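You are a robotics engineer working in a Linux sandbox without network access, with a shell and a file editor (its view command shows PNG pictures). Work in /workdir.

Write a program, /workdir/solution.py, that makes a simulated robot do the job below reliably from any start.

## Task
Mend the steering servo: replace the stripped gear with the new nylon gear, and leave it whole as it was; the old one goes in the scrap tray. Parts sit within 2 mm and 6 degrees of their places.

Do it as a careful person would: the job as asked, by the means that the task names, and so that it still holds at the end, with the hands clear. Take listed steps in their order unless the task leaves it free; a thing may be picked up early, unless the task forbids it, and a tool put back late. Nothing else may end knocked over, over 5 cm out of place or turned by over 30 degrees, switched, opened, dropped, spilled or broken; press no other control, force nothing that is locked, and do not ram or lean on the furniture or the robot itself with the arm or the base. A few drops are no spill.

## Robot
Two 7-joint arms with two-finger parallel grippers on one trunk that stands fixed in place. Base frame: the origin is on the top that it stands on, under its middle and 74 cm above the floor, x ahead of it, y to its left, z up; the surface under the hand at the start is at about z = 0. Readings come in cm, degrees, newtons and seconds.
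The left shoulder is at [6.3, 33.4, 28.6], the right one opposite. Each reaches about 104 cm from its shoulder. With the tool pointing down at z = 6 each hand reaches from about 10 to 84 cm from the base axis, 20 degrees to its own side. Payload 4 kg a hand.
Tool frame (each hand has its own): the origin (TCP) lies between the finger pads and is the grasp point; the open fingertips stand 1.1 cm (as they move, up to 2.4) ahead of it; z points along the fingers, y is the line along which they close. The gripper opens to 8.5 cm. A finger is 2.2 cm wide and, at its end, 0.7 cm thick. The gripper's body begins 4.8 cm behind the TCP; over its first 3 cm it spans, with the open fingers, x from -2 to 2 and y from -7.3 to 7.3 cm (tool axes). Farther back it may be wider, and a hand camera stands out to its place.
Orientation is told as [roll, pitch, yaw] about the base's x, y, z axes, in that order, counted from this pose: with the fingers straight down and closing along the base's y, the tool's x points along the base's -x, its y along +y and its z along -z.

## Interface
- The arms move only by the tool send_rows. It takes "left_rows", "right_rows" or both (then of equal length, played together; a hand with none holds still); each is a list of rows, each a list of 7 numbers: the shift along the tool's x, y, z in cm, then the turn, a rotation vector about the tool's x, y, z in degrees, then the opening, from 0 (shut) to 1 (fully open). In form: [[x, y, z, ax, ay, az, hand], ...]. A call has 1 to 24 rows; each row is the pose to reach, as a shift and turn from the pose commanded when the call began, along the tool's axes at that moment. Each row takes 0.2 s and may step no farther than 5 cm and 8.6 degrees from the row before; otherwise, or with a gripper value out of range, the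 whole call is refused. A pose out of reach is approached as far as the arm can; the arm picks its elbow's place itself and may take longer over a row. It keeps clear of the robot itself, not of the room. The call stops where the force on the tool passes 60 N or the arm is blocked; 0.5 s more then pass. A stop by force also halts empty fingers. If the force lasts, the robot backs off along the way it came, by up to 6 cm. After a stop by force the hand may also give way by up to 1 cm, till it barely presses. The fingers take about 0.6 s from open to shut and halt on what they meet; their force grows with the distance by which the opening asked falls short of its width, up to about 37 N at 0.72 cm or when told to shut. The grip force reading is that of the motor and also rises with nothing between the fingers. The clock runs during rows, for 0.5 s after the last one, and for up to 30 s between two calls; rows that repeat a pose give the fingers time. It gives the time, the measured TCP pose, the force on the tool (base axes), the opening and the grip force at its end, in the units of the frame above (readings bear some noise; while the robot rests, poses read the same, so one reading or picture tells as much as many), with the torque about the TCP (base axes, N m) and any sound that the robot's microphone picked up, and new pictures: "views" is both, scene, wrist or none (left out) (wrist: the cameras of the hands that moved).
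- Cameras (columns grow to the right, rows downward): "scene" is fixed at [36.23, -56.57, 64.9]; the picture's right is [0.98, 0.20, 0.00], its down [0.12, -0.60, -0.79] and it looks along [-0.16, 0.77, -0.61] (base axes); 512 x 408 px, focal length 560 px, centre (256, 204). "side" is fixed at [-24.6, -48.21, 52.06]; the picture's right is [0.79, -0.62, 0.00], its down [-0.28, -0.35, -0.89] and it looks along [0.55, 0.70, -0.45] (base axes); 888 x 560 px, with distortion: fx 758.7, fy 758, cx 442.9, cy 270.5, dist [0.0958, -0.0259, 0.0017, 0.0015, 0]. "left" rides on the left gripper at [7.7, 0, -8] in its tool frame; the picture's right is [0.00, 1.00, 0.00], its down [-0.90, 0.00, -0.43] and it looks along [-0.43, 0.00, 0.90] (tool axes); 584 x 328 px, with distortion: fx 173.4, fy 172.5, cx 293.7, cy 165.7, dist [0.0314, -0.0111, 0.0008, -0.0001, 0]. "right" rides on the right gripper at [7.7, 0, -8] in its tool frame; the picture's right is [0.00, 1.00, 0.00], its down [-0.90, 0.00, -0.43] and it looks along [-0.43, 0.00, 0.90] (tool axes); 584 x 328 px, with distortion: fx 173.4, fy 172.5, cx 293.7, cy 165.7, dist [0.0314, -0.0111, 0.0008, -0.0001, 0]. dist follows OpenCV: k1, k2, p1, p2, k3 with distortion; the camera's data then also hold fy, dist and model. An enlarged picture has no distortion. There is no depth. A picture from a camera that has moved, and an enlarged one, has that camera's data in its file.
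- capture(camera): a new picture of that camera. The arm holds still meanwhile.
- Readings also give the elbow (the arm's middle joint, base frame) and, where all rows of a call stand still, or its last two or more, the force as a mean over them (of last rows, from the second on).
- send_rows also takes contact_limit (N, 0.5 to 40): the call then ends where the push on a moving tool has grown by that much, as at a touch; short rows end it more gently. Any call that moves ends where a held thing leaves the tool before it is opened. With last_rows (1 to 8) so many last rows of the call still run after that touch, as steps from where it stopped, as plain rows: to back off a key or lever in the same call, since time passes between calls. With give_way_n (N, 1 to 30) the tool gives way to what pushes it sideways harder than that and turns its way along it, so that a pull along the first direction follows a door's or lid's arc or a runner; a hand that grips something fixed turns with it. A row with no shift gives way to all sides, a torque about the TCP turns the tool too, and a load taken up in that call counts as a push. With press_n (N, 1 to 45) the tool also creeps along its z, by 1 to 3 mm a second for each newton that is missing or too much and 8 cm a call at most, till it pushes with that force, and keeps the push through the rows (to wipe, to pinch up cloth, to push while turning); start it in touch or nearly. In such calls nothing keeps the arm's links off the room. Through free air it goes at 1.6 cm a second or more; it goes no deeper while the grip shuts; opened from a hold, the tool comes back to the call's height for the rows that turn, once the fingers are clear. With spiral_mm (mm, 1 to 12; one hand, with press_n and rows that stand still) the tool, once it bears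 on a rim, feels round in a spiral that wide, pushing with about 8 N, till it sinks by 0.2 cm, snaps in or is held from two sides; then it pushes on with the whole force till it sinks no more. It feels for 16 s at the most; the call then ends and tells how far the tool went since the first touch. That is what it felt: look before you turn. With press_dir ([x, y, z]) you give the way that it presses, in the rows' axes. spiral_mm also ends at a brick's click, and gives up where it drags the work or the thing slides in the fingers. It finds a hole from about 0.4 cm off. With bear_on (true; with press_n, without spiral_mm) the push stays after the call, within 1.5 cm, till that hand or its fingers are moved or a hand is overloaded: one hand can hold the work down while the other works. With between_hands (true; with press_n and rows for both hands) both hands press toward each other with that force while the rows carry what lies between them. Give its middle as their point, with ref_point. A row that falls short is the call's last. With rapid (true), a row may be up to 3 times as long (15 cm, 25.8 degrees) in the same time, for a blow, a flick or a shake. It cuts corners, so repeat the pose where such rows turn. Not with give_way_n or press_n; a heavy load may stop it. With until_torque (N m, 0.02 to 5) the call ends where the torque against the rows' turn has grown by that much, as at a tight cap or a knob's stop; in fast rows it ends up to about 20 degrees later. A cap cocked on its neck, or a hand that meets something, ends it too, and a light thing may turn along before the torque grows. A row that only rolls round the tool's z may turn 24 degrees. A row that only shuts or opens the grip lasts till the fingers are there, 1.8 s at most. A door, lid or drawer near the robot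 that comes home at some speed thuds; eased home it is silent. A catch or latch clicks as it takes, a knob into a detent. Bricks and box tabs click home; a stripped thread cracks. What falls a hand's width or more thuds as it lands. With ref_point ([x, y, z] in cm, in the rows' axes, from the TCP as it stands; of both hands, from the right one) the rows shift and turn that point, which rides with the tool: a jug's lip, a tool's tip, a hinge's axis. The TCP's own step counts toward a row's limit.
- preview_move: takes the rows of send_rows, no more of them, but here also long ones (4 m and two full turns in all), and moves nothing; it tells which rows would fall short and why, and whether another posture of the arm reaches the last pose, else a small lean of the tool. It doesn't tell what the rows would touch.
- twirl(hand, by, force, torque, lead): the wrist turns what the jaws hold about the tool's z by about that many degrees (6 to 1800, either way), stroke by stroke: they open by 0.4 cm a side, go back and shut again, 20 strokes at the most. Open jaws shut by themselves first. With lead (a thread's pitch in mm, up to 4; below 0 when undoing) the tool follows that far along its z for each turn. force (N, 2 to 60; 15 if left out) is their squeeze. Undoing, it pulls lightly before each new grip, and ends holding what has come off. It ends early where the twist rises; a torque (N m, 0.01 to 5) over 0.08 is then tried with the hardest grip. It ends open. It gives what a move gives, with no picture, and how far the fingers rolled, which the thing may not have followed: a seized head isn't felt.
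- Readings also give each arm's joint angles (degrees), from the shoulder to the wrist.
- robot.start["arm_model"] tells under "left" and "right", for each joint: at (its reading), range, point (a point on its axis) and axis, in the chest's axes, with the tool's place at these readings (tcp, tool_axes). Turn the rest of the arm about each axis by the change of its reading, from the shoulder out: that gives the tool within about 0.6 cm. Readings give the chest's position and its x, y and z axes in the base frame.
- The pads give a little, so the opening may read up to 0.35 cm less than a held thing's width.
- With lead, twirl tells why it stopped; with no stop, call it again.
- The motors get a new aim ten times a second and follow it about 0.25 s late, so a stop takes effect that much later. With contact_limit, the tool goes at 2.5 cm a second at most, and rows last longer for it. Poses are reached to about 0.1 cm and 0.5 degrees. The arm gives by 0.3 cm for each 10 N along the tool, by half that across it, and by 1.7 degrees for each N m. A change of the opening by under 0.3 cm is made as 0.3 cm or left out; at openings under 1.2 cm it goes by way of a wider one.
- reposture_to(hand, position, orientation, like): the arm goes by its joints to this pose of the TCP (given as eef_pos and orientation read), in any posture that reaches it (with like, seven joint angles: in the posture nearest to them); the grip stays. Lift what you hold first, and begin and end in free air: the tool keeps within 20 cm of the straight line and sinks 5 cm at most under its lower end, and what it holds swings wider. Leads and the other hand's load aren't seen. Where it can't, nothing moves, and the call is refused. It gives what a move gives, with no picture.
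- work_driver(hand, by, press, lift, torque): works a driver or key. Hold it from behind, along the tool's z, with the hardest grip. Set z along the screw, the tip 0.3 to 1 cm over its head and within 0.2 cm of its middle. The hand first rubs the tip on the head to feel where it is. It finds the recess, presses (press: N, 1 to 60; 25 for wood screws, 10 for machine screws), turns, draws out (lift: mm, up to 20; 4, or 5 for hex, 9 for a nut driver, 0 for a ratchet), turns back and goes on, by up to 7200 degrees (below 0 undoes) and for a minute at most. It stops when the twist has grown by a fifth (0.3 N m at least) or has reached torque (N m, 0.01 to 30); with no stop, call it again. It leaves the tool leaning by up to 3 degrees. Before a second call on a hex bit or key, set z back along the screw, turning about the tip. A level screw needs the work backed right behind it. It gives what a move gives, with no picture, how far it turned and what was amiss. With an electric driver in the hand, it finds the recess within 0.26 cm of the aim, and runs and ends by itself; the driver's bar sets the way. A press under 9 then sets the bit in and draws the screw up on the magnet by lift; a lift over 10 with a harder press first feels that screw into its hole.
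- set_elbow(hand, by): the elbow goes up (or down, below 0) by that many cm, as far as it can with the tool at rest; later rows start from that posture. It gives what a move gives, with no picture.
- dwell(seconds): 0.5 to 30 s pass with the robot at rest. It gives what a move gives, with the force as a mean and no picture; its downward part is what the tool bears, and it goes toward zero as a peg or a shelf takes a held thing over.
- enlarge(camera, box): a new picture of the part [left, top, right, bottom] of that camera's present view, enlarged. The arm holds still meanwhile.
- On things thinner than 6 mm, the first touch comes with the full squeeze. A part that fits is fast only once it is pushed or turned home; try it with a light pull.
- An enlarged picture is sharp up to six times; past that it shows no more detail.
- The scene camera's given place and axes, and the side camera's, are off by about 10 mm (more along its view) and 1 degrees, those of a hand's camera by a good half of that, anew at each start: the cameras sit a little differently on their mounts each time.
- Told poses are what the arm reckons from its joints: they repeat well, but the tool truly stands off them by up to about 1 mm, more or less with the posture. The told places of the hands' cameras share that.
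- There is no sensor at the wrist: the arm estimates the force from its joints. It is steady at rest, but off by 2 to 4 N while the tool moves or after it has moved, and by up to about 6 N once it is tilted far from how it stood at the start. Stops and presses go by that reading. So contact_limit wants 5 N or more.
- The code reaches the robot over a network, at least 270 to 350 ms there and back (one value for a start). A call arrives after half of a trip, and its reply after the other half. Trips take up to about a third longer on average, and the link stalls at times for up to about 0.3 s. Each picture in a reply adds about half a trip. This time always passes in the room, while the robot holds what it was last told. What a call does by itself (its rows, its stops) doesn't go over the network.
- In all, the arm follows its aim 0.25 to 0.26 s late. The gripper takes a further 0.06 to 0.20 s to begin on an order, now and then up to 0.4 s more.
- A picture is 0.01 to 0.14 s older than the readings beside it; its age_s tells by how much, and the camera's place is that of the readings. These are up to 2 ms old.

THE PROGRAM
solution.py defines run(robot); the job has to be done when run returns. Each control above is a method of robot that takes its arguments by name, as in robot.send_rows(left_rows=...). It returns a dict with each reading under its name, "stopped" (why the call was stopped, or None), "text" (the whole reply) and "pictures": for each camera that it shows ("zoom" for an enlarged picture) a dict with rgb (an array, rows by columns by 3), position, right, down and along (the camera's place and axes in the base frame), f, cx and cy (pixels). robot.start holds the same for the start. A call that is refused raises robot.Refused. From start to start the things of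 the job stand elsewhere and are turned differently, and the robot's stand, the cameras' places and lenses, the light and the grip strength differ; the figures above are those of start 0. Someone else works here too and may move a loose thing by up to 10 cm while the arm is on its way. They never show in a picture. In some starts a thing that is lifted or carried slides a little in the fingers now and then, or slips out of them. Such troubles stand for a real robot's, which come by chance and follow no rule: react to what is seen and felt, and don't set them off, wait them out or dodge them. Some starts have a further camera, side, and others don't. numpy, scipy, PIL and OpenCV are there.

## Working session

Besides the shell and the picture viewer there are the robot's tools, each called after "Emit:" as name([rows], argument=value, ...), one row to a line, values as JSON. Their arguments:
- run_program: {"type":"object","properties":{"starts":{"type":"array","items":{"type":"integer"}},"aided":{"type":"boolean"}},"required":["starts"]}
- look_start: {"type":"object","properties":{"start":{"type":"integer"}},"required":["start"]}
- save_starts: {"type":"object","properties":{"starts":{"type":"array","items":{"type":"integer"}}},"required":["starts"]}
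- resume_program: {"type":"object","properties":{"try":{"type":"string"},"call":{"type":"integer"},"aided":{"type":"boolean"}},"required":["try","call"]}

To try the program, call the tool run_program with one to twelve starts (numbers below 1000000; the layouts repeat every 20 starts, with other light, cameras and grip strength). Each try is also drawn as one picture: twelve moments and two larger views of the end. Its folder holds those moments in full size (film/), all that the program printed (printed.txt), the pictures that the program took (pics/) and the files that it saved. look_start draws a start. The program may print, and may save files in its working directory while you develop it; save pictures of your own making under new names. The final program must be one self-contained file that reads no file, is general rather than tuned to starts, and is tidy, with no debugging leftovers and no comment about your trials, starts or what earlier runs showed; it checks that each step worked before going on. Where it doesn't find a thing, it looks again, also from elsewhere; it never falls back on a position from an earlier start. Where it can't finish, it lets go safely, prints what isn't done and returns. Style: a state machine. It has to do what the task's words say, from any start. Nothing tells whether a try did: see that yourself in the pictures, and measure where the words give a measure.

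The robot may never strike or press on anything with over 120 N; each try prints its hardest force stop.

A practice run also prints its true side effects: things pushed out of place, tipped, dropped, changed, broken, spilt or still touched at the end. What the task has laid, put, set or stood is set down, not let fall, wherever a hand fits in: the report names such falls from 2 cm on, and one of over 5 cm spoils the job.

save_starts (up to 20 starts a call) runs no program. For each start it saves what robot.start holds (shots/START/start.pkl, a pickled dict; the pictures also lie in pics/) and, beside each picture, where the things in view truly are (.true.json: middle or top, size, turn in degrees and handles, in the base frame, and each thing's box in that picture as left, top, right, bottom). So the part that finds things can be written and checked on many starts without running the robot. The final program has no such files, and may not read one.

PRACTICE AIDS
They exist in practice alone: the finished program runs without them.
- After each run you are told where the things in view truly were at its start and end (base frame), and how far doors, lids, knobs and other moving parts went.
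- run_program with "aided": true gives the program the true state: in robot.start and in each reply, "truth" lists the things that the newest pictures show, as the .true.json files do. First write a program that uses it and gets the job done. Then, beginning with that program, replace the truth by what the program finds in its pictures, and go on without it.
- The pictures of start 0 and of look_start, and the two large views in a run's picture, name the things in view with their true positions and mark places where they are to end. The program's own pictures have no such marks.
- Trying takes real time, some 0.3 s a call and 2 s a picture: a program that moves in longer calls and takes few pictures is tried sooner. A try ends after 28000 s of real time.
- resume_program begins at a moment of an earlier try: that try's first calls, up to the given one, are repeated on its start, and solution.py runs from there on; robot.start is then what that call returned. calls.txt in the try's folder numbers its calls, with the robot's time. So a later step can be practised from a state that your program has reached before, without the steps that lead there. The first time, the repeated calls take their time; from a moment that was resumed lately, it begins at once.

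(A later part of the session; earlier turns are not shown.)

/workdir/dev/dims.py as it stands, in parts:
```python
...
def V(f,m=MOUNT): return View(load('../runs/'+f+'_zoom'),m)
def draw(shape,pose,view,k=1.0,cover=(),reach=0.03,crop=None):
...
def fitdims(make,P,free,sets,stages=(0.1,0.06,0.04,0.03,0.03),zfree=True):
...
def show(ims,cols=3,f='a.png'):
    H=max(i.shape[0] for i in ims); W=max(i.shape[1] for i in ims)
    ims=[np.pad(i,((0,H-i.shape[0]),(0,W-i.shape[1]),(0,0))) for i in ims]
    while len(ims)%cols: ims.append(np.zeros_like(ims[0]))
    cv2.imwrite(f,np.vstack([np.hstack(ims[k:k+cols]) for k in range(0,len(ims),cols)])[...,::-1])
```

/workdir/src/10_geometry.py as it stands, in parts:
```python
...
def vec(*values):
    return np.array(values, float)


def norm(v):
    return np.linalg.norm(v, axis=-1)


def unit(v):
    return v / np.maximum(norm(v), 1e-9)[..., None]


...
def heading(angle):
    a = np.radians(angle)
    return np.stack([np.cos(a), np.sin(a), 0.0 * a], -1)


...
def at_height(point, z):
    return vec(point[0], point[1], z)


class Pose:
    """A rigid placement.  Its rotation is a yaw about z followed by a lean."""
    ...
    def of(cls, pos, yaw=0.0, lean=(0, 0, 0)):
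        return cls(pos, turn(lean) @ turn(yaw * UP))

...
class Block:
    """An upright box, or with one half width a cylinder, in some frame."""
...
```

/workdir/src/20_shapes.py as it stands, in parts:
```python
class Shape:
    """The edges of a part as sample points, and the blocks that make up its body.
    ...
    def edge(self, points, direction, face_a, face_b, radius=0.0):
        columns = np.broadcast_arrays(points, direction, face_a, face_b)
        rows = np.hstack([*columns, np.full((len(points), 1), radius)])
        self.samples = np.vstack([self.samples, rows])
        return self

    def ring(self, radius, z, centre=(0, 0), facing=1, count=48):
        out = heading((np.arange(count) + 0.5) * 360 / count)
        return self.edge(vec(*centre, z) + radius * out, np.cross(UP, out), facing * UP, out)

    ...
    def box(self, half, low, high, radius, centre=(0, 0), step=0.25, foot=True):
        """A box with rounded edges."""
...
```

```bash
cd /workdir; cat dev/lib1.py dev/t6.py dev/dims.py dev/d1.py dev/off.py dev/mont.py; cat shots/0/pics/000_scene.true.json | head -c 4000
```

```text
import numpy as np, cv2, pickle
from scipy.spatial.transform import Rotation as Rot
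R0=np.diag([-1.,1.,-1.])
def rot(yaw,pitch=0,roll=0): return Rot.from_euler('xyz',[roll,pitch,yaw],degrees=True).as_matrix()@R0
def unit(a): return np.array([np.cos(np.radians(a)),np.sin(np.radians(a)),0.])
def wrap(a): return (a+180)%360-180
def split(R):
    z=-R[:,2]; ax=np.cross([0,0,1],z); s=np.linalg.norm(ax)
    lean=ax*(np.degrees(np.arctan2(s,z[2]))/s) if s>1e-9 else np.zeros(3)
    M=Rot.from_rotvec(-lean,degrees=True).as_matrix()@R@R0
    return np.degrees(np.arctan2(M[1,0],M[0,0])),lean
def join(yaw,lean): return Rot.from_rotvec(lean,degrees=True).as_matrix()@rot(yaw)
class Arm:
    def __init__(s,robot,side):
        s.r=robot; s.side=side; s.last=robot.start; s.grip=s.g('grip_width')/8.52; s.sh=np.array([6.3,33.4 if side=='left' else -33.4,28.6])
        s.grip=min(s.grip,1); s.cp=s.p; s.cR=s.R
    def take(s,r):
        if s.side+'_eef_pos' in r: s.last=r
        return r
    @property
    def p(s): return np.array(s.last[s.side+'_eef_pos'])
    @property
    def R(s):
        o=s.last[s.side+'_orientation']; return rot(o[2],o[1],o[0])
    def g(s,k): return s.last[s.side+'_'+k]
    def say(s,tag=''):
        print(tag,'t',s.last['t'],'p',s.g('eef_pos'),'o',s.g('orientation'),'e',(s.p-s.cp).round(2).tolist(),Rot.from_matrix(s.R@s.cR.T).as_rotvec(degrees=True).round(1).tolist(),'F',s.g('contact_force'),'w',s.g('grip_width'),s.g('grasp_force'))
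        extra=[l for l in s.last['text'].split('\n') if not l.startswith(('t:','left_','right_','chest')) and 'joints allow' not in l]
        if extra: print('     ',extra)
    def rows(s,rows,**kw):
        r=s.take(s.r.send_rows(**{s.side+'_rows':[[float(x) for x in r] for r in rows]},**kw))
        s.cp=s.cp+s.cR@rows[-1][:3]; s.cR=s.cR@Rot.from_rotvec(rows[-1][3:6],degrees=True).as_matrix()
        if r['stopped'] or 'press_n' in kw: s.cp,s.cR=s.p,s.R
        return r
    def az(s,p): return np.degrees(np.arctan2(p[1]-s.sh[1],p[0]-s.sh[0]))
    def go(s,p=None,R=None,grip=None,step=3.0,hold=1,**kw):
        p=s.cp if p is None else np.array(p,float); R=s.cR if R is None else R
        if grip is not None: s.grip=grip
        y0,l0=split(s.cR); y1,l1=split(R); p0=s.cp
        j7=s.g('joint angles')[6]; est=s.az(p0)+(j7-180 if s.side=='right' else -180-j7)
        y0=est+wrap(y0-est); y1=s.az(p)-180+wrap(y1-s.az(p)+180)
        if abs(wrap(y1-y0))<20: y1=y0+wrap(y1-y0)
        n=max(1,int(np.ceil(max(np.linalg.norm(p-p0)/step,(abs(y1-y0)+np.linalg.norm(l1-l0))/8))))
        poses=[(p0+(p-p0)*k/n,join(y0+(y1-y0)*k/n,l0+(l1-l0)*k/n)) for k in range(1,n+1)]+[(p,R)]*hold
        for i in range(0,len(poses),22):
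            r=s.rows([[*(s.cR.T@(a-s.cp)),*Rot.from_matrix(s.cR.T@b).as_rotvec(degrees=True),s.grip] for a,b in poses[i:i+22]],**kw)
            if r['stopped']: break
        return r
    def fix(s,p,R,**kw):
        "move by the measured error"
        return s.go(s.cp+(np.array(p)-s.p),R@s.R.T@s.cR,**kw)
    def jaws(s,w,n=1):
        s.grip=w/8.5
        return s.rows([[0,0,0,0,0,0,s.grip]]*n)
    def shot(s,cam=None):
        cam=cam or s.side
        r=s.r.capture(camera=cam); return r['pictures'][cam]
    def zoom(s,pic,X,k=5,cam=None):
        u,v=proj(pic,X); H,W=pic['rgb'].shape[:2]; w,h=W/k/2,H/k/2
        u=np.clip(u,w,W-w); v=np.clip(v,h,H-h)
        r=s.r.enlarge(camera=cam or s.side,box=[int(u-w),int(v-h),int(u+w),int(v+h)])
        return r['pictures']['zoom']
def proj(pic,X):
    d=np.array(X,float)-pic['position']; z=d@pic['along']
    return pic['cx']+pic['f']*(d@pic['right'])/z, pic['cy']+pic.get('fy',pic['f'])*(d@pic['down'])/z
def truth(r,name):
    for t in r.get('truth',[]):
        if t['name']==name and 'centre' in t: return t
def tr(robot):
    for t in robot.capture(camera='scene').get('truth'):
        if t['name'] not in ('leaflet','teal club t-shirt','repair board','scrap tray'): print('   ',t['name'],t['centre'],t['yaw'],t['tilt'],t['foot_top_z'])
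def camof(a):
    return dict(position=a.p+a.R@[7.74,0,-8.04],right=a.R@[0,1,0],down=a.R@[-.9015,0,-.4328],along=a.R@[-.4328,0,.9015],f=173.4,cx=293.7,cy=165.7,rgb=np.zeros((328,584,3)))
def zm(a,X,k): return a.zoom(camof(a),X,k)
def sink(a,xy,zs,R,**kw):
    for z in zs:
        r=a.fix([*xy[:2],z],R,step=0.25,**kw); a.say('  sink %.2f dxy %s'%(z,(a.p[:2]-xy[:2]).round(2)))
        if r['stopped']: break
def run(robot):
    robot.start=robot.dwell(seconds=0.5); a=Arm(robot,'right')
    yaw=-132.6; R=rot(yaw)
    P3=np.array([38.53,13.34,0]); P2=np.array([39.68,14.59,0]); PEG=np.array([26.209,3.938,0])
    Z=lambda P,z: P+[0,0,z]
    a.go(Z(PEG,13),R,grip=3.3/8.5); a.go(Z(PEG,4.75)); a.say()
    a.jaws(1.2); a.say('grip out'); zm(a,Z(PEG,3.5),5)
    a.go(Z(PEG,7),step=0.5); a.go(Z(PEG,13)); a.go(Z(P3,13)); a.go(Z(P3,12)); a.say(); zm(a,Z(P3,9),3.5)
    a.go(Z(P3,10.2),step=0.5); a.say()
    a.go(Z(P3,8.2),step=0.1,contact_limit=6); a.say('on pin')
    a.jaws(3.3); a.go(Z(P3,13)); zm(a,Z(P3,7),5); tr(robot)
    C=np.array([46.982,22.623,0])-1.95*unit(yaw); S=P3-1.95*unit(yaw)
    a.go(Z(C,13),grip=5/8.5); a.go(Z(C,3.9)); a.say()
    a.jaws(2.5); a.say('grip cover'); zm(a,Z(C,3),2.2)
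    a.go(Z(C,13)); a.go(Z(S,13)); a.say(); zm(a,Z(S,11),2.2); tr(robot)
    a.go(Z(S,11.8),step=0.5); a.say()
    a.go(Z(S,7.7),step=0.15,contact_limit=6); a.say('cover touch'); zm(a,Z(S,7.5),2.2); tr(robot)
    for k in range(6):
        a.go(a.cp-[0,0,0.12]); a.say('press')
    a.go(a.cp+[0,0,0.5]); a.say(); a.jaws(5); a.go(Z(S,13)); zm(a,Z(S,7),3); tr(robot)
    yaw0=-132.4
    Hp=np.array([35.55,20.45,0])
    a.go(Z(Hp,13),grip=3.6/8.5); a.go(Z(Hp,3.8)); a.say()
    a.jaws(1.5); a.say('grip horn')
    a.go(Z(Hp,14)); a.go(Z(P3,14)); a.say(); zm(a,Z(P3,10.5),3.5); tr(robot)
    a.go(Z(P3,11.9),step=0.5); a.say()
    a.go(Z(P3,10.2),step=0.1,contact_limit=6); a.say('horn touch'); tr(robot)
    for k in range(6):
        a.go(a.cp-[0,0,0.12]); a.say('press')
    a.go(a.cp+[0,0,0.5]); a.say(); a.jaws(3.6); a.go(Z(P3,14)); zm(a,Z(P3,9),5); tr(robot)
import sys; from off import load
exec(''.join(open('../src/'+f).read() for f in ('10_geometry.py','20_shapes.py','30_vision.py')))
MOUNT=Pose([0.434,-0.384,0.392],turn([0.02,0.34,0.53]))
def V(f,m=MOUNT): return View(load('../runs/'+f+'_zoom'),m)
def draw(shape,pose,view,k=1.0,cover=(),reach=0.03,crop=None):
    im=cv2.resize(view.rgb,None,fx=k,fy=k,interpolation=cv2.INTER_CUBIC)
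    p,d,idx=shape.seen(pose,view,cover); m=Match(shape,pose,view,reach,0,cover)
    ok=set(m.index[np.abs(m.errors(pose))<1.2]) if len(m.index) else set()
    if len(p):
      px,n=view.normals(pose.out(p),d@pose.rot.T)
      for q,nn,i in zip(px,n,idx):
        q=(q+.5)*k-.5; t=vec(nn[1],-nn[0])*1.5
        cv2.line(im,tuple(((q-t)*16).astype(int)),tuple(((q+t)*16).astype(int)),(0,255,0) if i in ok else (255,0,255),1,cv2.LINE_AA,4)
    return im
def fitdims(make,P,free,sets,stages=(0.1,0.06,0.04,0.03,0.03),zfree=True):
    "sets: list of (pose, views); each view gets its own small xyz offset"
    P=dict(P); poses=[p for p,v in sets]
    for reach in stages:
        sh=make(P)
        ms=[[Match(sh,p,v,reach,0) for v in vs] for p,(_,vs) in zip(poses,sets)]
        def res(x):
            Q=dict(P); Q.update({k:P[k]+x[i] for i,k in enumerate(free)}); s=make(Q); o=[]; j=len(free)
            for p,mm in zip(poses,ms):
                q=nudged(p,np.r_[x[j:j+3],0,0,x[j+3]]); 
                if not zfree: o.append([x[j+2]*1e4])
                j+=4
                for m in mm:
                    t=Shape(); t.samples=s.samples[m.index].copy()
                    pt,di,fa,fb=(t.samples[:,k:k+3] for k in (0,3,6,9)); ray=unit(q.into(m.view.pose.pos)-pt); ac=unit(np.cross(di,ray))
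                    m.points=pt+(t.samples[:,12]*np.where((ac*(fa+fb)).sum(1)<0,-1.,1.))[:,None]*ac
                    o.append(m.errors(q.shifted(x[j:j+3]))); o.append(x[j:j+3]/0.004); j+=3
            return np.concatenate(o+[x[:len(free)]/0.3])
        n=len(free)+sum(4+3*len(mm) for mm in ms)
        s=least_squares(res,np.zeros(n),loss='cauchy',f_scale=max(0.6,reach*15))
        for i,k in enumerate(free): P[k]+=s.x[i]
        j=len(free)
        for i,mm in enumerate(ms):
            poses[i]=nudged(poses[i],np.r_[s.x[j:j+3],0,0,s.x[j+3]]); j+=4+3*len(mm)
    print({k:round(float(v),3) for k,v in P.items()}); print('median err',np.median(np.abs(s.fun)).round(2),[(p.pos.round(3).tolist(),round(float(p.yaw),1)) for p in poses])
    return P,poses
def best_spin(shape,views,pose,angles):
    sc=[]
    for a in angles:
        q=pose.spun(a); ms=[Match(shape,q,v,0.02,0) for v in views]; sc.append(sum(len(m.index) for m in ms))
    return pose.spun(angles[int(np.argmax(sc))])
def show(ims,cols=3,f='a.png'):
    H=max(i.shape[0] for i in ims); W=max(i.shape[1] for i in ims)
    ims=[np.pad(i,((0,H-i.shape[0]),(0,W-i.shape[1]),(0,0))) for i in ims]
    while len(ims)%cols: ims.append(np.zeros_like(ims[0]))
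    cv2.imwrite(f,np.vstack([np.hstack(ims[k:k+cols]) for k in range(0,len(ims),cols)])[...,::-1])
from dims import *
def gear(P):
    s=Shape(Block(P['root']-.02,P['z0'],P['z1']),Block(P['proot'],P['z1'],P['z2']))
    s.teeth(36,P['root'],P['tip'],P['z1'],1,(P['w0'],P['w1'])).teeth(36,P['root'],P['tip'],P['z0'],-1,(P['w0'],P['w1']))
    s.teeth(12,P['proot'],P['ptip'],P['z2'],1,(P['pw0'],P['pw1']),P['ph']*10).ring(P['bore'],P['z2'],count=20)
    return s
vs=[V('005_start2/pics/%d'%k) for k in (105,109,112)]
P=dict(root=1.12,tip=1.22,z0=.5,z1=.95,z2=1.6,w0=.25,w1=.2,proot=.39,ptip=.49,pw0=.25,pw1=.25,ph=0,bore=.165)
pose=best_spin(gear(P),vs,Pose.of([30.356,4.792,1.1],139),np.arange(-15,15,.5))
P,(pose,)=fitdims(gear,P,[k for k in P if k!='z2'],[(pose,vs)],(0.05,0.04,0.03,0.03,0.02))
ims=[draw(gear(P),pose,v,2.2)[100:700,300:900] for v in vs[:2]]
def out(P):
    s=Shape(Block(P['root']-.02,P['z0'],P['z1']),Block(P['r1']-.02,P['z1'],P['z2']),Block(P['r2']-.02,P['z2'],P['z3']-.02))
    s.teeth(36,P['root'],P['tip'],P['z1'],1,(P['w0'],P['w1'])).teeth(36,P['root'],P['tip'],P['z0'],-1,(P['w0'],P['w1']))
    s.rod(P['r1'],1.65,2.25).rod(P['r2'],2.5,3.1).ring(P['r1'],P['z2'],count=24).ring(P['r3'],P['z3'],count=20).ring(P['r2'],P['z3']-P['ch'],count=24)
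    return s
Q=dict(root=P['root'],tip=P['tip'],z0=1.08,z1=1.53,w0=P['w0'],w1=P['w1'],r1=.42,z2=2.3,r2=.31,r3=.22,z3=3.25,ch=.08)
vs=[V('006_start2/pics/%03d'%k) for k in (39,42,46)]; v2=[V('007_start2/pics/088')]
pose=best_spin(out(Q),vs,Pose.of([38.546,13.317,5.47],-133),np.arange(-5,5,.5))
p2=best_spin(out(Q),v2,Pose.of([26.21,3.94,1.67],-131),np.arange(-5,5,.5))
Q,(pose,p2)=fitdims(out,Q,[k for k in Q if k!='z3'],[(pose,vs),(p2,v2)],(0.06,0.05,0.04,0.03,0.02))
ims+=[draw(out(Q),pose,v,2.2)[100:700,300:900] for v in vs[:1]]+[draw(out(Q),p2,v2[0],2.2)[100:700,300:900]]
show(ims,2)
import numpy as np, cv2, json, glob, os
from scipy.spatial.transform import Rotation as Rot
from scipy.optimize import least_squares
def load(f):
    f=f[:-4] if f.endswith('.png') else f
    d=json.load(open(f+'.json')); d={k:(np.array(v,float) if isinstance(v,list) else v) for k,v in d.items()}
    d['rgb']=cv2.imread(f+'.png')[...,::-1].copy(); d['name']=f; return d
def axes(p):
    M=np.stack([p['right'],p['down'],p['along']],1); u,_,vt=np.linalg.svd(M); return u@vt
def pr(p,X,d=np.zeros(6)):
    M=axes(p); c=p['position']+M@d[:3]; M=M@Rot.from_rotvec(d[3:]).as_matrix()
    q=(np.asarray(X,float)-c)@M
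    return np.stack([p['cx']+p['f']*q[...,0]/q[...,2],p['cy']+p.get('fy',p['f'])*q[...,1]/q[...,2]],-1)
def back(p,uv,z,d=np.zeros(6)):
    M=axes(p); c=p['position']+M@d[:3]; M=M@Rot.from_rotvec(d[3:]).as_matrix()
    uv=np.asarray(uv,float)
    r=np.stack([(uv[...,0]-p['cx'])/p['f'],(uv[...,1]-p['cy'])/p.get('fy',p['f']),np.ones(uv.shape[:-1])],-1)@M.T
    return c+r*((z-c[2])/r[...,2])[...,None]
def dots(p):
    im=p['rgb'].astype(np.float32); b=cv2.GaussianBlur(im[...,2],(0,0),1)
    bg=cv2.morphologyEx(b,cv2.MORPH_CLOSE,cv2.getStructuringElement(cv2.MORPH_ELLIPSE,(31,31)))
    m=((b<0.72*bg)&(bg>50)).astype(np.uint8)
    n,l,st,c=cv2.connectedComponentsWithStats(m)
    o=[]
    for i in range(1,n):
        w,h,a=st[i,2:]
        if 40<a<500 and 0.55<w/h<1.8 and a>0.68*w*h: o.append([*c[i],a])
    return np.array(o)
def rect(p,c,z,yaw,size,s,D):
    w,h=size; u=np.array([np.cos(np.radians(yaw)),np.sin(np.radians(yaw)),0]); v=np.array([-u[1],u[0],0])
    a,b=np.meshgrid((np.arange(int(w*s))+.5)/s-w/2,h/2-(np.arange(int(h*s))+.5)/s)
    X=np.array([c[0],c[1],z])+a[...,None]*u+b[...,None]*v
    uv=(pr(p,X,D)-0.5).astype(np.float32)
    return cv2.remap(p['rgb'],uv[...,0],uv[...,1],cv2.INTER_CUBIC)
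def grid(im,s,step=1.0):
    im=im.copy(); h,w=im.shape[:2]
    for k in np.arange(-20,20,step):
        x=int(round(w/2+k*s)); y=int(round(h/2+k*s))
        if 0<=x<w: im[::6,x]=(0,255,0)
        if 0<=y<h: im[y,::6]=(0,255,0)
    return im
import sys, cv2, numpy as np, glob, os
def mont(files,out,cols=3,w=None):
    ims=[cv2.imread(f) for f in files]
    H=max(i.shape[0] for i in ims); W=max(i.shape[1] for i in ims)
    o=[]
    for f,i in zip(files,ims):
        c=np.zeros((H,W,3),np.uint8); c[:i.shape[0],:i.shape[1]]=i
        if w: c=cv2.resize(c,(w,int(H*w/W)),interpolation=cv2.INTER_AREA if w<W else cv2.INTER_CUBIC)
        cv2.putText(c,os.path.basename(f)[:-4],(4,14),0,0.45,(0,255,0),1)
        o.append(c)
    while len(o)%cols: o.append(np.zeros_like(o[0]))
    cv2.imwrite(out,np.vstack([np.hstack(o[k:k+cols]) for k in range(0,len(o),cols)]))
if __name__=='__main__':
    out=sys.argv[1]; cols=int(sys.argv[2]); w=int(sys.argv[3])
    mont(sys.argv[4:],out,cols,w or None)
{"time_s": 0.0, "things": [{"name": "steering servo", "centre": [27.2, 9.8, 4.2], "size": [11.6, 7.2, 6.2], "yaw": -100.0, "tilt": 0, "foot_top_z": [1.1, 7.3], "box": [250, 228, 315, 288]}, {"name": "nylon gear", "centre": [23.6, -11.6, 1.9], "size": [2.3, 2.3, 1.6], "yaw": -4.0, "tilt": 0, "foot_top_z": [1.1, 2.7], "box": [221, 351, 240, 369]}, {"name": "gear cover", "centre": [27.3, 10.0, 6.5], "size": [8.0, 3.5, 2.5], "yaw": -100.0, "tilt": 0, "foot_top_z": [5.2, 7.7], "box": [266, 211, 303, 258]}, {"name": "blue servo horn", "centre": [26.9, 8.1, 8.5], "size": [2.6, 2.6, 1.3], "yaw": -100.0, "tilt": 0, "foot_top_z": [7.9, 9.2], "box": [273, 222, 290, 237]}, {"name": "scrap tray", "top": [14.4, -2.9, 1.1], "size": [7.6, 6.0], "yaw": -15.0}, {"name": "leaflet", "centre": [50.9, 12.0, 13.3], "size":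 [42.0, 19.3, 26.5], "yaw": -94.0, "tilt": 0, "foot_top_z": [0.0, 26.5], "box": [354, 82, 512, 403]}, {"name": "teal club t-shirt", "centre": [28.2, 60.2, 4.3], "corners": [[23.3, 47.7, 0.5], [34.9, 51.4, 5.4], [35.1, 71.5, 0.4], [15.9, 67.9, 0.2]], "top_z": 12.9, "own_corners": [[27.5, 72.7, 0.9], [29.8, 58.2, 0.2], [17.6, 69.9, 0.3], [34.4, 68.4, 0.1]], "lies_open": 0.13, "neck": [25.3, 47.2, 1.1], "box": [272, 63, 367, 145]}, {"name": "repair board", "centre": [25.9, 6.4, 1.4], "size": [44.0, 19.0, 2.7], "yaw": -86.0, "tilt": 0, "foot_top_z": [0.0, 2.7], "box": [180, 188, 334, 407]}]}
```

View /workdir/start0/pics/000_scene.png

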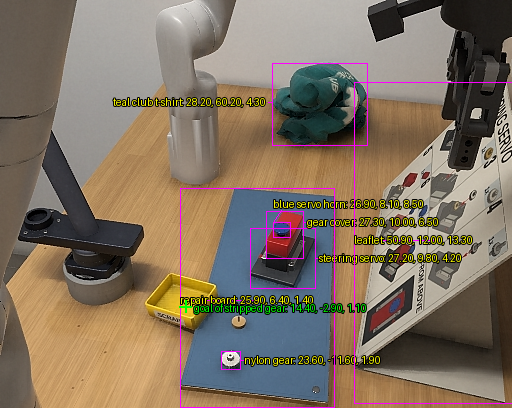

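```bash
cd /workdir; python dev/mont.py dev/a.png 2 584 runs/005_start2/pics/005_right.png runs/005_start2/pics/007_right.png runs/005_start2/pics/011_zoom.png runs/005_start2/pics/014_zoom.png runs/005_start2/pics/018_zoom.png runs/005_start2/pics/021_zoom.png runs/005_start2/pics/029_zoom.png runs/005_start2/pics/028_zoom.png; ls runs/005_start2/pics | grep png | tr '\n' ' '
```

```text
000_left.png 000_right.png 000_scene.png 000_side.png 002_left.png 005_right.png 007_right.png 010_zoom.png 011_zoom.png 013_zoom.png 014_zoom.png 017_zoom.png 018_zoom.png 020_zoom.png 021_zoom.png 024_zoom.png 025_zoom.png 028_zoom.png 029_zoom.png 031_zoom.png 032_zoom.png 040_zoom.png 042_zoom.png 050_scene.png 052_zoom.png 053_zoom.png 056_zoom.png 057_zoom.png 059_zoom.png 060_zoom.png 063_zoom.png 064_zoom.png 072_zoom.png 090_zoom.png 091_zoom.png 094_zoom.png 095_zoom.png 097_zoom.png 098_zoom.png 101_zoom.png 102_zoom.png 105_zoom.png 106_right.png 109_zoom.png 110_right.png 112_zoom.png 113_right.png 116_scene.png 
```

View /workdir/dev/a.png

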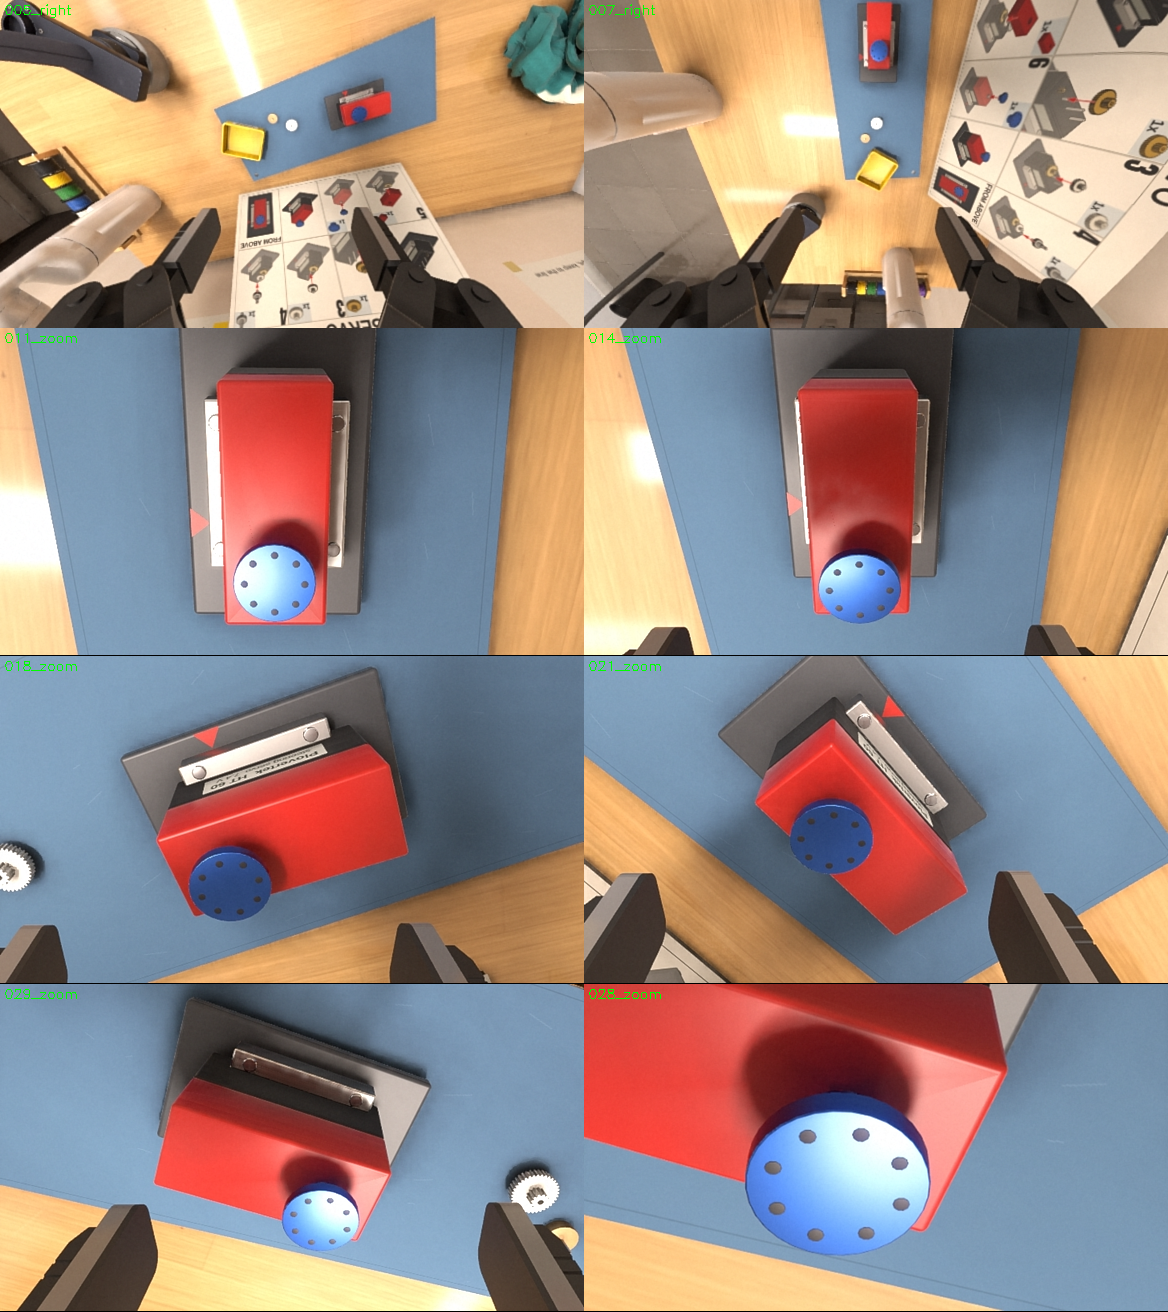

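```bash
cd /workdir; R=runs; python dev/mont.py dev/a.png 3 480 $R/006_start2/pics/0{27,40,43,47,53,61}_zoom.png $R/007_start2/pics/{072,092,108,112,115,124}_zoom.png $R/008_start2/pics/{161,187}_zoom.png $R/005_start2/pics/057_zoom.png
```

```text
(no output)
```

View /workdir/dev/a.png

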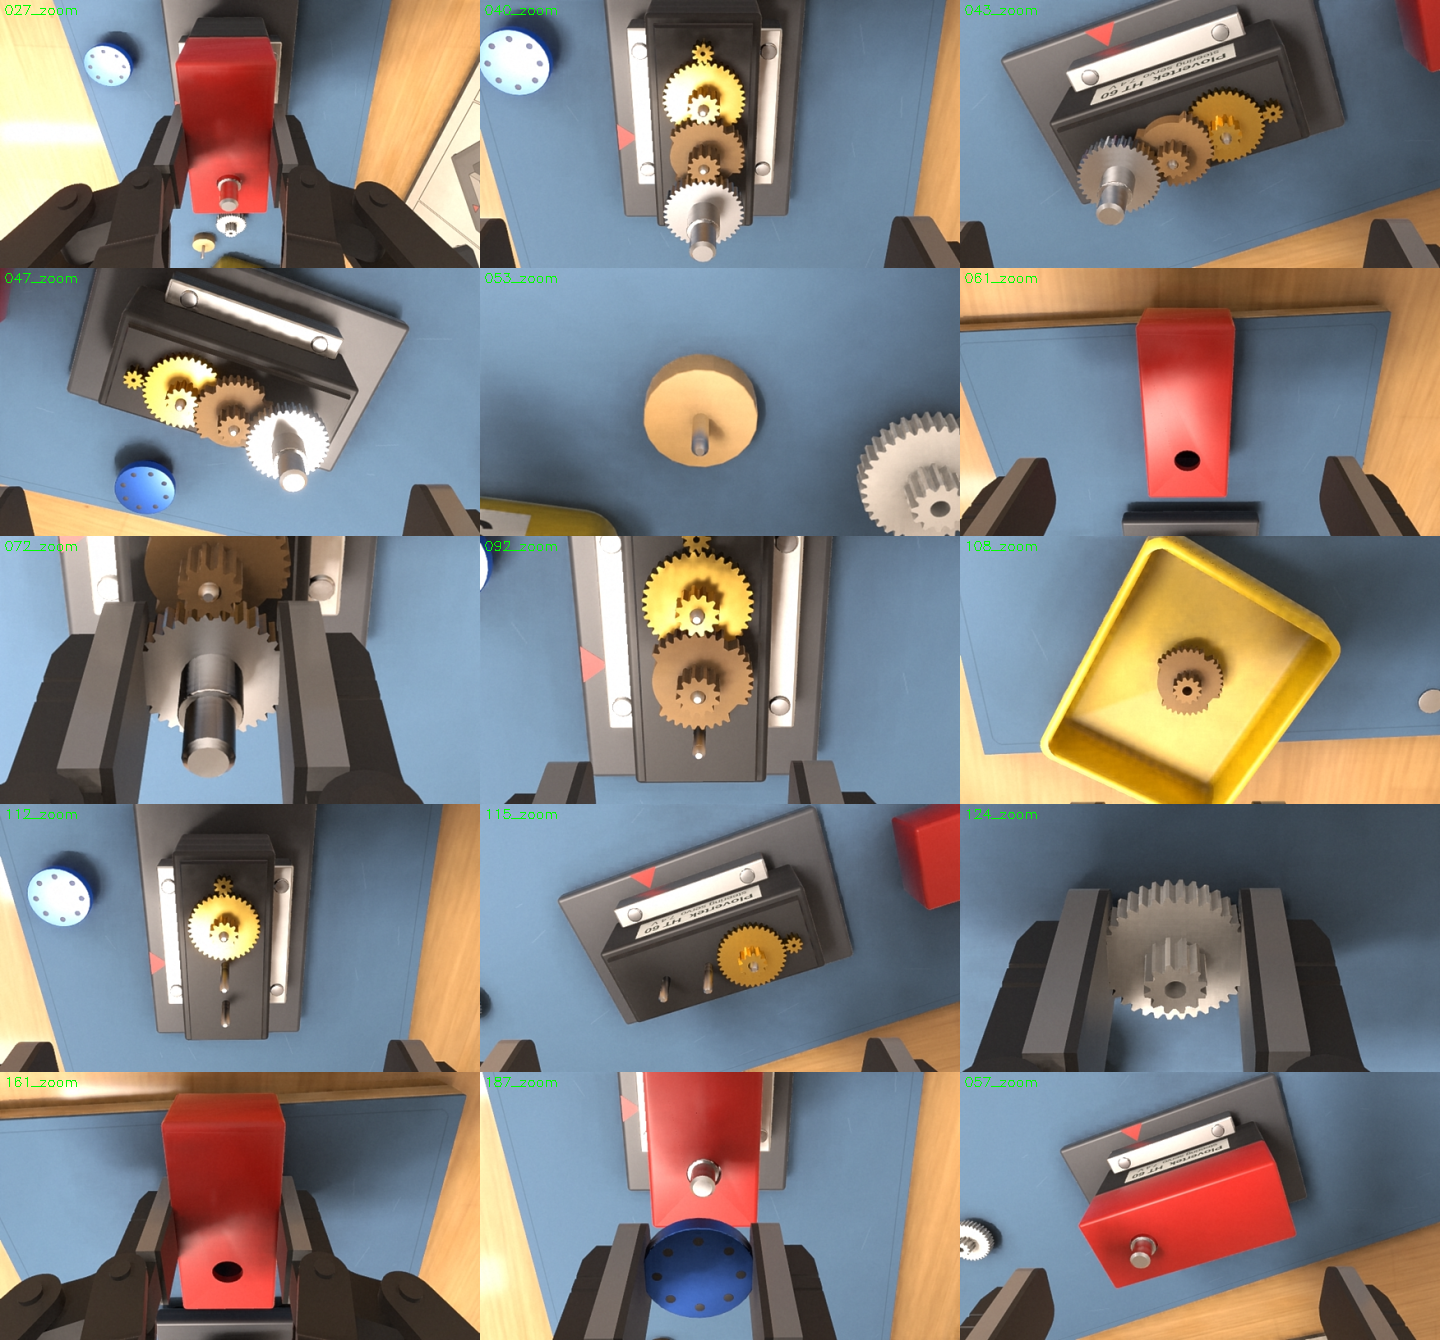

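```bash
cd /workdir/dev; grep -n "servo\|cover\|horn" ../runs/005_start2/printed.txt | head -20; cat > d2.py <<'E'
from dims import *
def horn(P):
    s=Shape(Block(P['r']-.03,P['z0'],P['z1']))
    s.ring(P['r'],P['z1'],count=64).ring(P['r0'],P['z0'],facing=-1,count=64)
    for a in range(0,360,45): s.ring(P['dot'],P['z1'],P['ring']*heading(a)[:2],count=10)
    return s
vs=[V('005_start2/pics/%03d'%k) for k in (10,13,17,20,24,28,31)]
P=dict(r=1.3,r0=1.3,z0=.85,z1=1.25,dot=.11,ring=.953)
P,(hp,)=fitdims(horn,P,['r','r0','z0','dot','ring'],[(Pose.of([38.49,13.27,7.9],-132.6),vs)],(0.15,0.08,0.04,0.03,0.02))
ims=[draw(horn(P),hp,v,1.0) for v in (vs[0],vs[2],vs[5])]
def cover(P):
    s=Shape(Block((P['a']-.1,P['b']-.1),0.05,P['h']-.05))
    s.box((P['a'],P['b']),P['lo'],P['h'],P['rad']).ring(P['hole'],P['h'],(P['hx'],0),count=24)
    return s
Q=dict(a=4.0,b=1.75,h=2.5,lo=0,rad=.15,hole=.5,hx=1.95)
v1=[V('005_start2/pics/%03d'%k) for k in (53,57,60,52,56,59)]
v2=[V('006_start2/pics/%03d'%k) for k in (61,63)]
u=heading(-132.6)
Q,(c1,c2)=fitdims(cover,Q,['a','b','lo','rad','hole','hx'],[(Pose.of(at_height(hp.pos-1.95*u,5.2),-132.6),v1),(Pose.of(vec(46.982,22.623,1.1)-1.95*u,-132.6),v2)],(0.25,0.15,0.08,0.05,0.04,0.03))
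ims+=[draw(cover(Q),c1,v,1.0) for v in v1[:4]]+[draw(cover(Q),c2,v,1.0) for v in v2]
show(ims,3)
E
python d2.py
```

```text
16:    {'name': 'steering servo', 'centre': [39.9, 14.8, 4.2], 'size': [11.6, 7.2, 6.2], 'yaw': -132.0, 'tilt': 0, 'foot_top_z': [1.1, 7.3]}
19:    {'name': 'gear cover', 'centre': [40.0, 14.9, 6.5], 'size': [8.0, 3.5, 2.5], 'yaw': -132.0, 'tilt': 0, 'foot_top_z': [5.2, 7.7]}
20:    {'name': 'blue servo horn', 'centre': [35.6, 20.5, 1.8], 'size': [2.6, 2.6, 1.3], 'yaw': -132.0, 'tilt': 0, 'foot_top_z': [1.1, 2.4]}
21:grip cover t 79.5 p [40.08, 14.9, 11.97] o [0.2, 0.3, 92.1] F [-0.2, 1.0, 1.6] M [-0.15, -0.23, 0.29] w 2.53 0.2 j [27.9, 84.6, -106.1, 68.1, 90.7, 107.2, 175.5] stop None
28:    {'name': 'steering servo', 'centre': [39.9, 14.8, 4.2], 'size': [11.6, 7.2, 6.2], 'yaw': -132.0, 'tilt': 0, 'foot_top_z': [1.1, 7.3]}
31:    {'name': 'gear cover', 'centre': [40.0, 14.9, 6.5], 'size': [8.0, 3.5, 2.5], 'yaw': -132.0, 'tilt': 0, 'foot_top_z': [5.2, 7.7]}
32:    {'name': 'blue servo horn', 'centre': [35.6, 20.5, 1.8], 'size': [2.6, 2.6, 1.3], 'yaw': -132.0, 'tilt': 0, 'foot_top_z': [1.1, 2.4]}
{'r': 1.321, 'r0': 1.316, 'z0': 1.043, 'z1': 1.25, 'dot': 0.115, 'ring': 1.078}
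median err 0.5 [([38.583, 13.382, 7.885], -132.6)]Traceback (most recent call last):
  File "/workdir/dev/d2.py", line 19, in <module>
    Q,(c1,c2)=fitdims(cover,Q,['a','b','lo','rad','hole','hx'],[(Pose.of(at_height(hp.pos-1.95*u,5.2),-132.6),v1),(Pose.of(vec(46.982,22.623,1.1)-1.95*u,-132.6),v2)],(0.25,0.15,0.08,0.05,0.04,0.03))
              ~~~~~~~^^^^^^^^^^^^^^^^^^^^^^^^^^^^^^^^^^^^^^^^^^^^^^^^^^^^^^^^^^^^^^^^^^^^^^^^^^^^^^^^^^^^^^^^^^^^^^^^^^^^^^^^^^^^^^^^^^^^^^^^^^^^^^^^^^^^^^^^^^^^^^^^^^^^^^^^^^^^^^^^^^^^^^^^^^^^^^^^^
  File "/workdir/dev/dims.py", line 34, in fitdims
    s=least_squares(res,np.zeros(n),loss='cauchy',f_scale=max(0.6,reach*15))
    return func(*args, **kwargs)
    result = trf(vector_fun.fun, vector_fun.jac, x0, f0, J0, lb, ub, ftol, xtol,
                 gtol, max_nfev, x_scale, loss_function, tr_solver,
                 tr_options.copy(), verbose, callback=callback_wrapped)
    return trf_no_bounds(
        fun, jac, x0, f0, J0, ftol, xtol, gtol, max_nfev, x_scale,
        loss_function, tr_solver, tr_options, verbose, callback=callback)
    f_new = fun(x_new)
    self._update_fun()
    ~~~~~~~~~~~~~~~~^^
    self.f = self.fun_wrapped(xp_copy(self.x))
             ~~~~~~~~~~~~~~~~^^^^^^^^^^^^^^^^^
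    return np.atleast_1d(self.fun(x))
                         ~~~~~~~~^^^
    return self.f(x, *self.args, **self.kwargs)
           ~~~~~~^^^^^^^^^^^^^^^^^^^^^^^^^^^^^^
  File "/workdir/dev/dims.py", line 28, in res
    t=Shape(); t.samples=s.samples[m.index].copy()
                         ~~~~~~~~~^^^^^^^^^
IndexError: index 216 is out of bounds for axis 0 with size 216
```

View /workdir/dev/a.png

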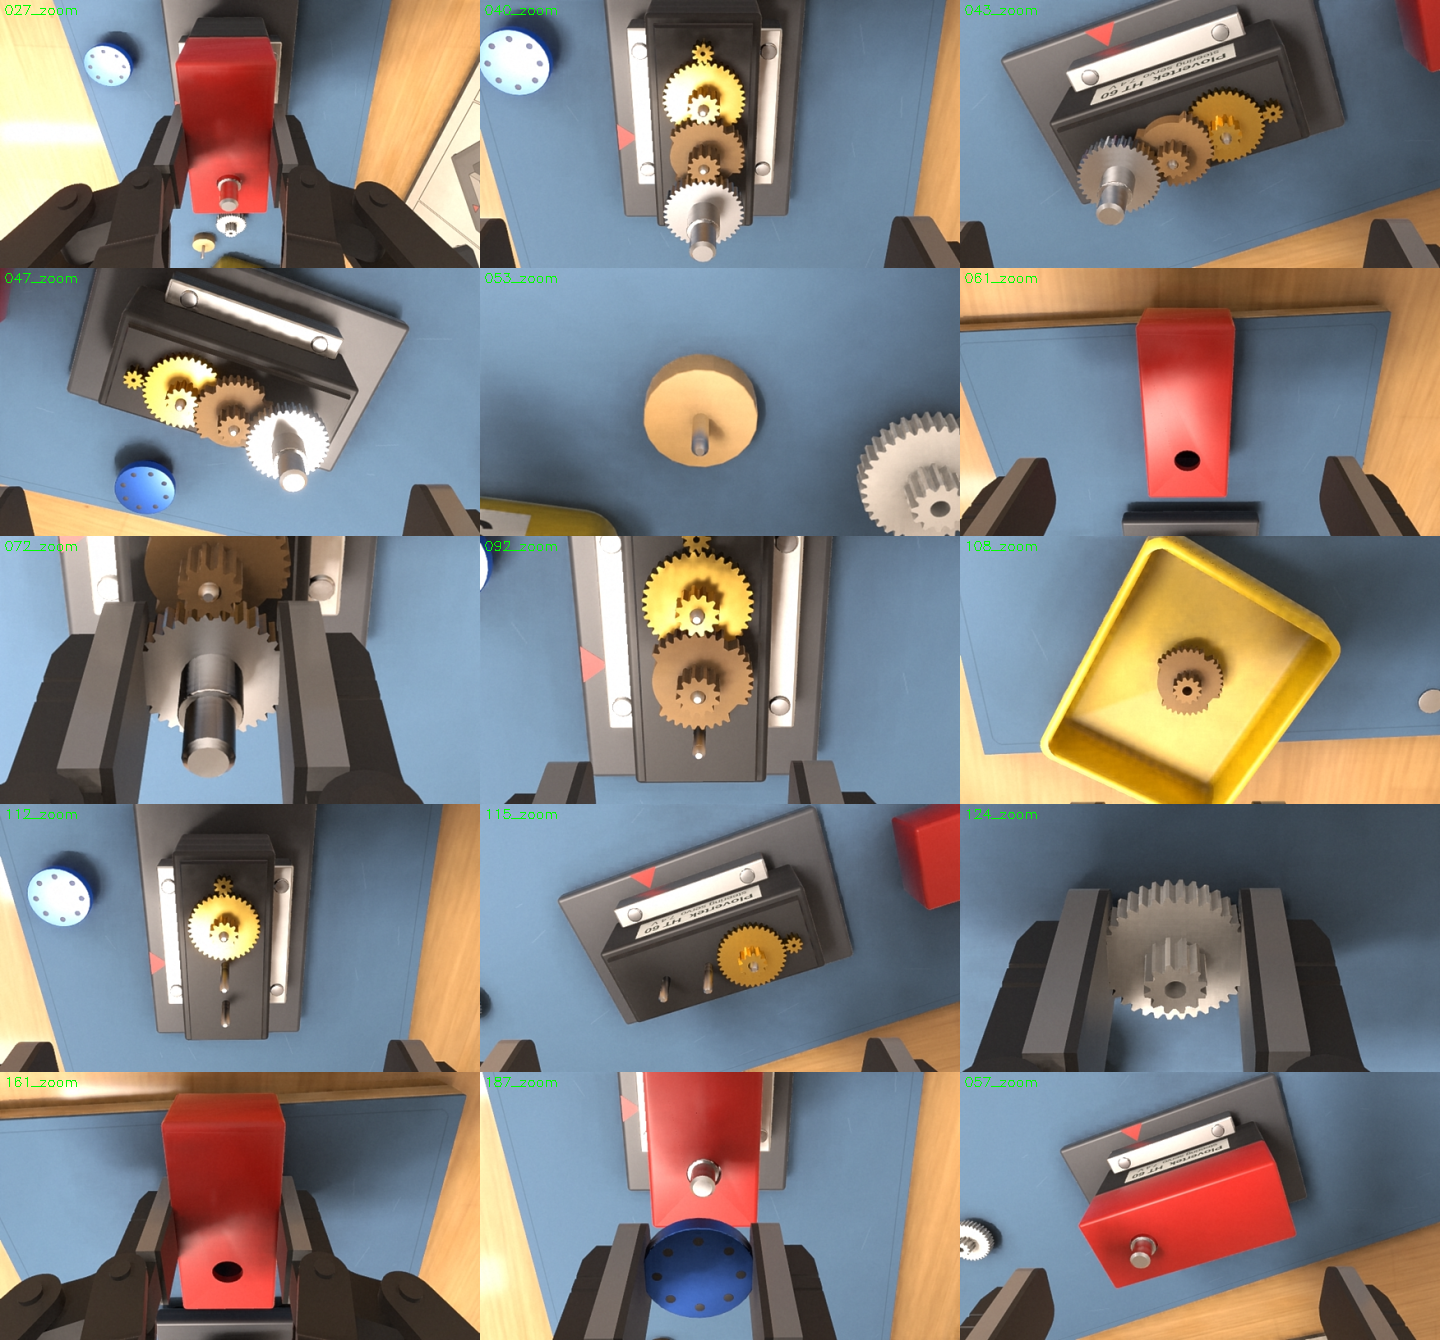

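```bash
cd /workdir/dev; cat >> dims.py <<'E'
_counts={}
def _line(self,start,end,face_a,face_b,radius=0.0,step=0.25):
    start,end=vec(*start),vec(*end); self.k=getattr(self,'k',0)+1
    import inspect
    count=max(1,int(norm(end-start)/step+0.5))
    if FREEZE[0] is not None: count=_counts.setdefault((FREEZE[0],self.k),count)
    share=(np.arange(count)+0.5)/count
    return self.edge(start+share[:,None]*(end-start),unit(end-start),face_a,face_b,radius)
FREEZE=[None]; Shape.line=_line
_fit=fitdims
def fitdims(make,*a,**k):
    FREEZE[0]=make.__name__
    try: return _fit(make,*a,**k)
    finally: FREEZE[0]=None
E
sed -i "s/38.49,13.27,7.9/38.546,13.317,7.9/; s/(0.15,0.08,0.04,0.03,0.02))/(0.06,0.05,0.04,0.03,0.02))/" d2.py; python d2.py
```

```text
{'r': 1.287, 'r0': 1.413, 'z0': 1.06, 'z1': 1.25, 'dot': 0.111, 'ring': 0.954}
median err 0.47 [([38.534, 13.3, 7.911], -132.7)]
{'a': 4.023, 'b': 1.745, 'h': 2.5, 'lo': -0.165, 'rad': 0.191, 'hole': 0.497, 'hx': 1.906}
median err 0.28 [([39.925, 14.868, 5.261], -132.6), ([48.277, 24.038, 1.095], -133.0)]
```

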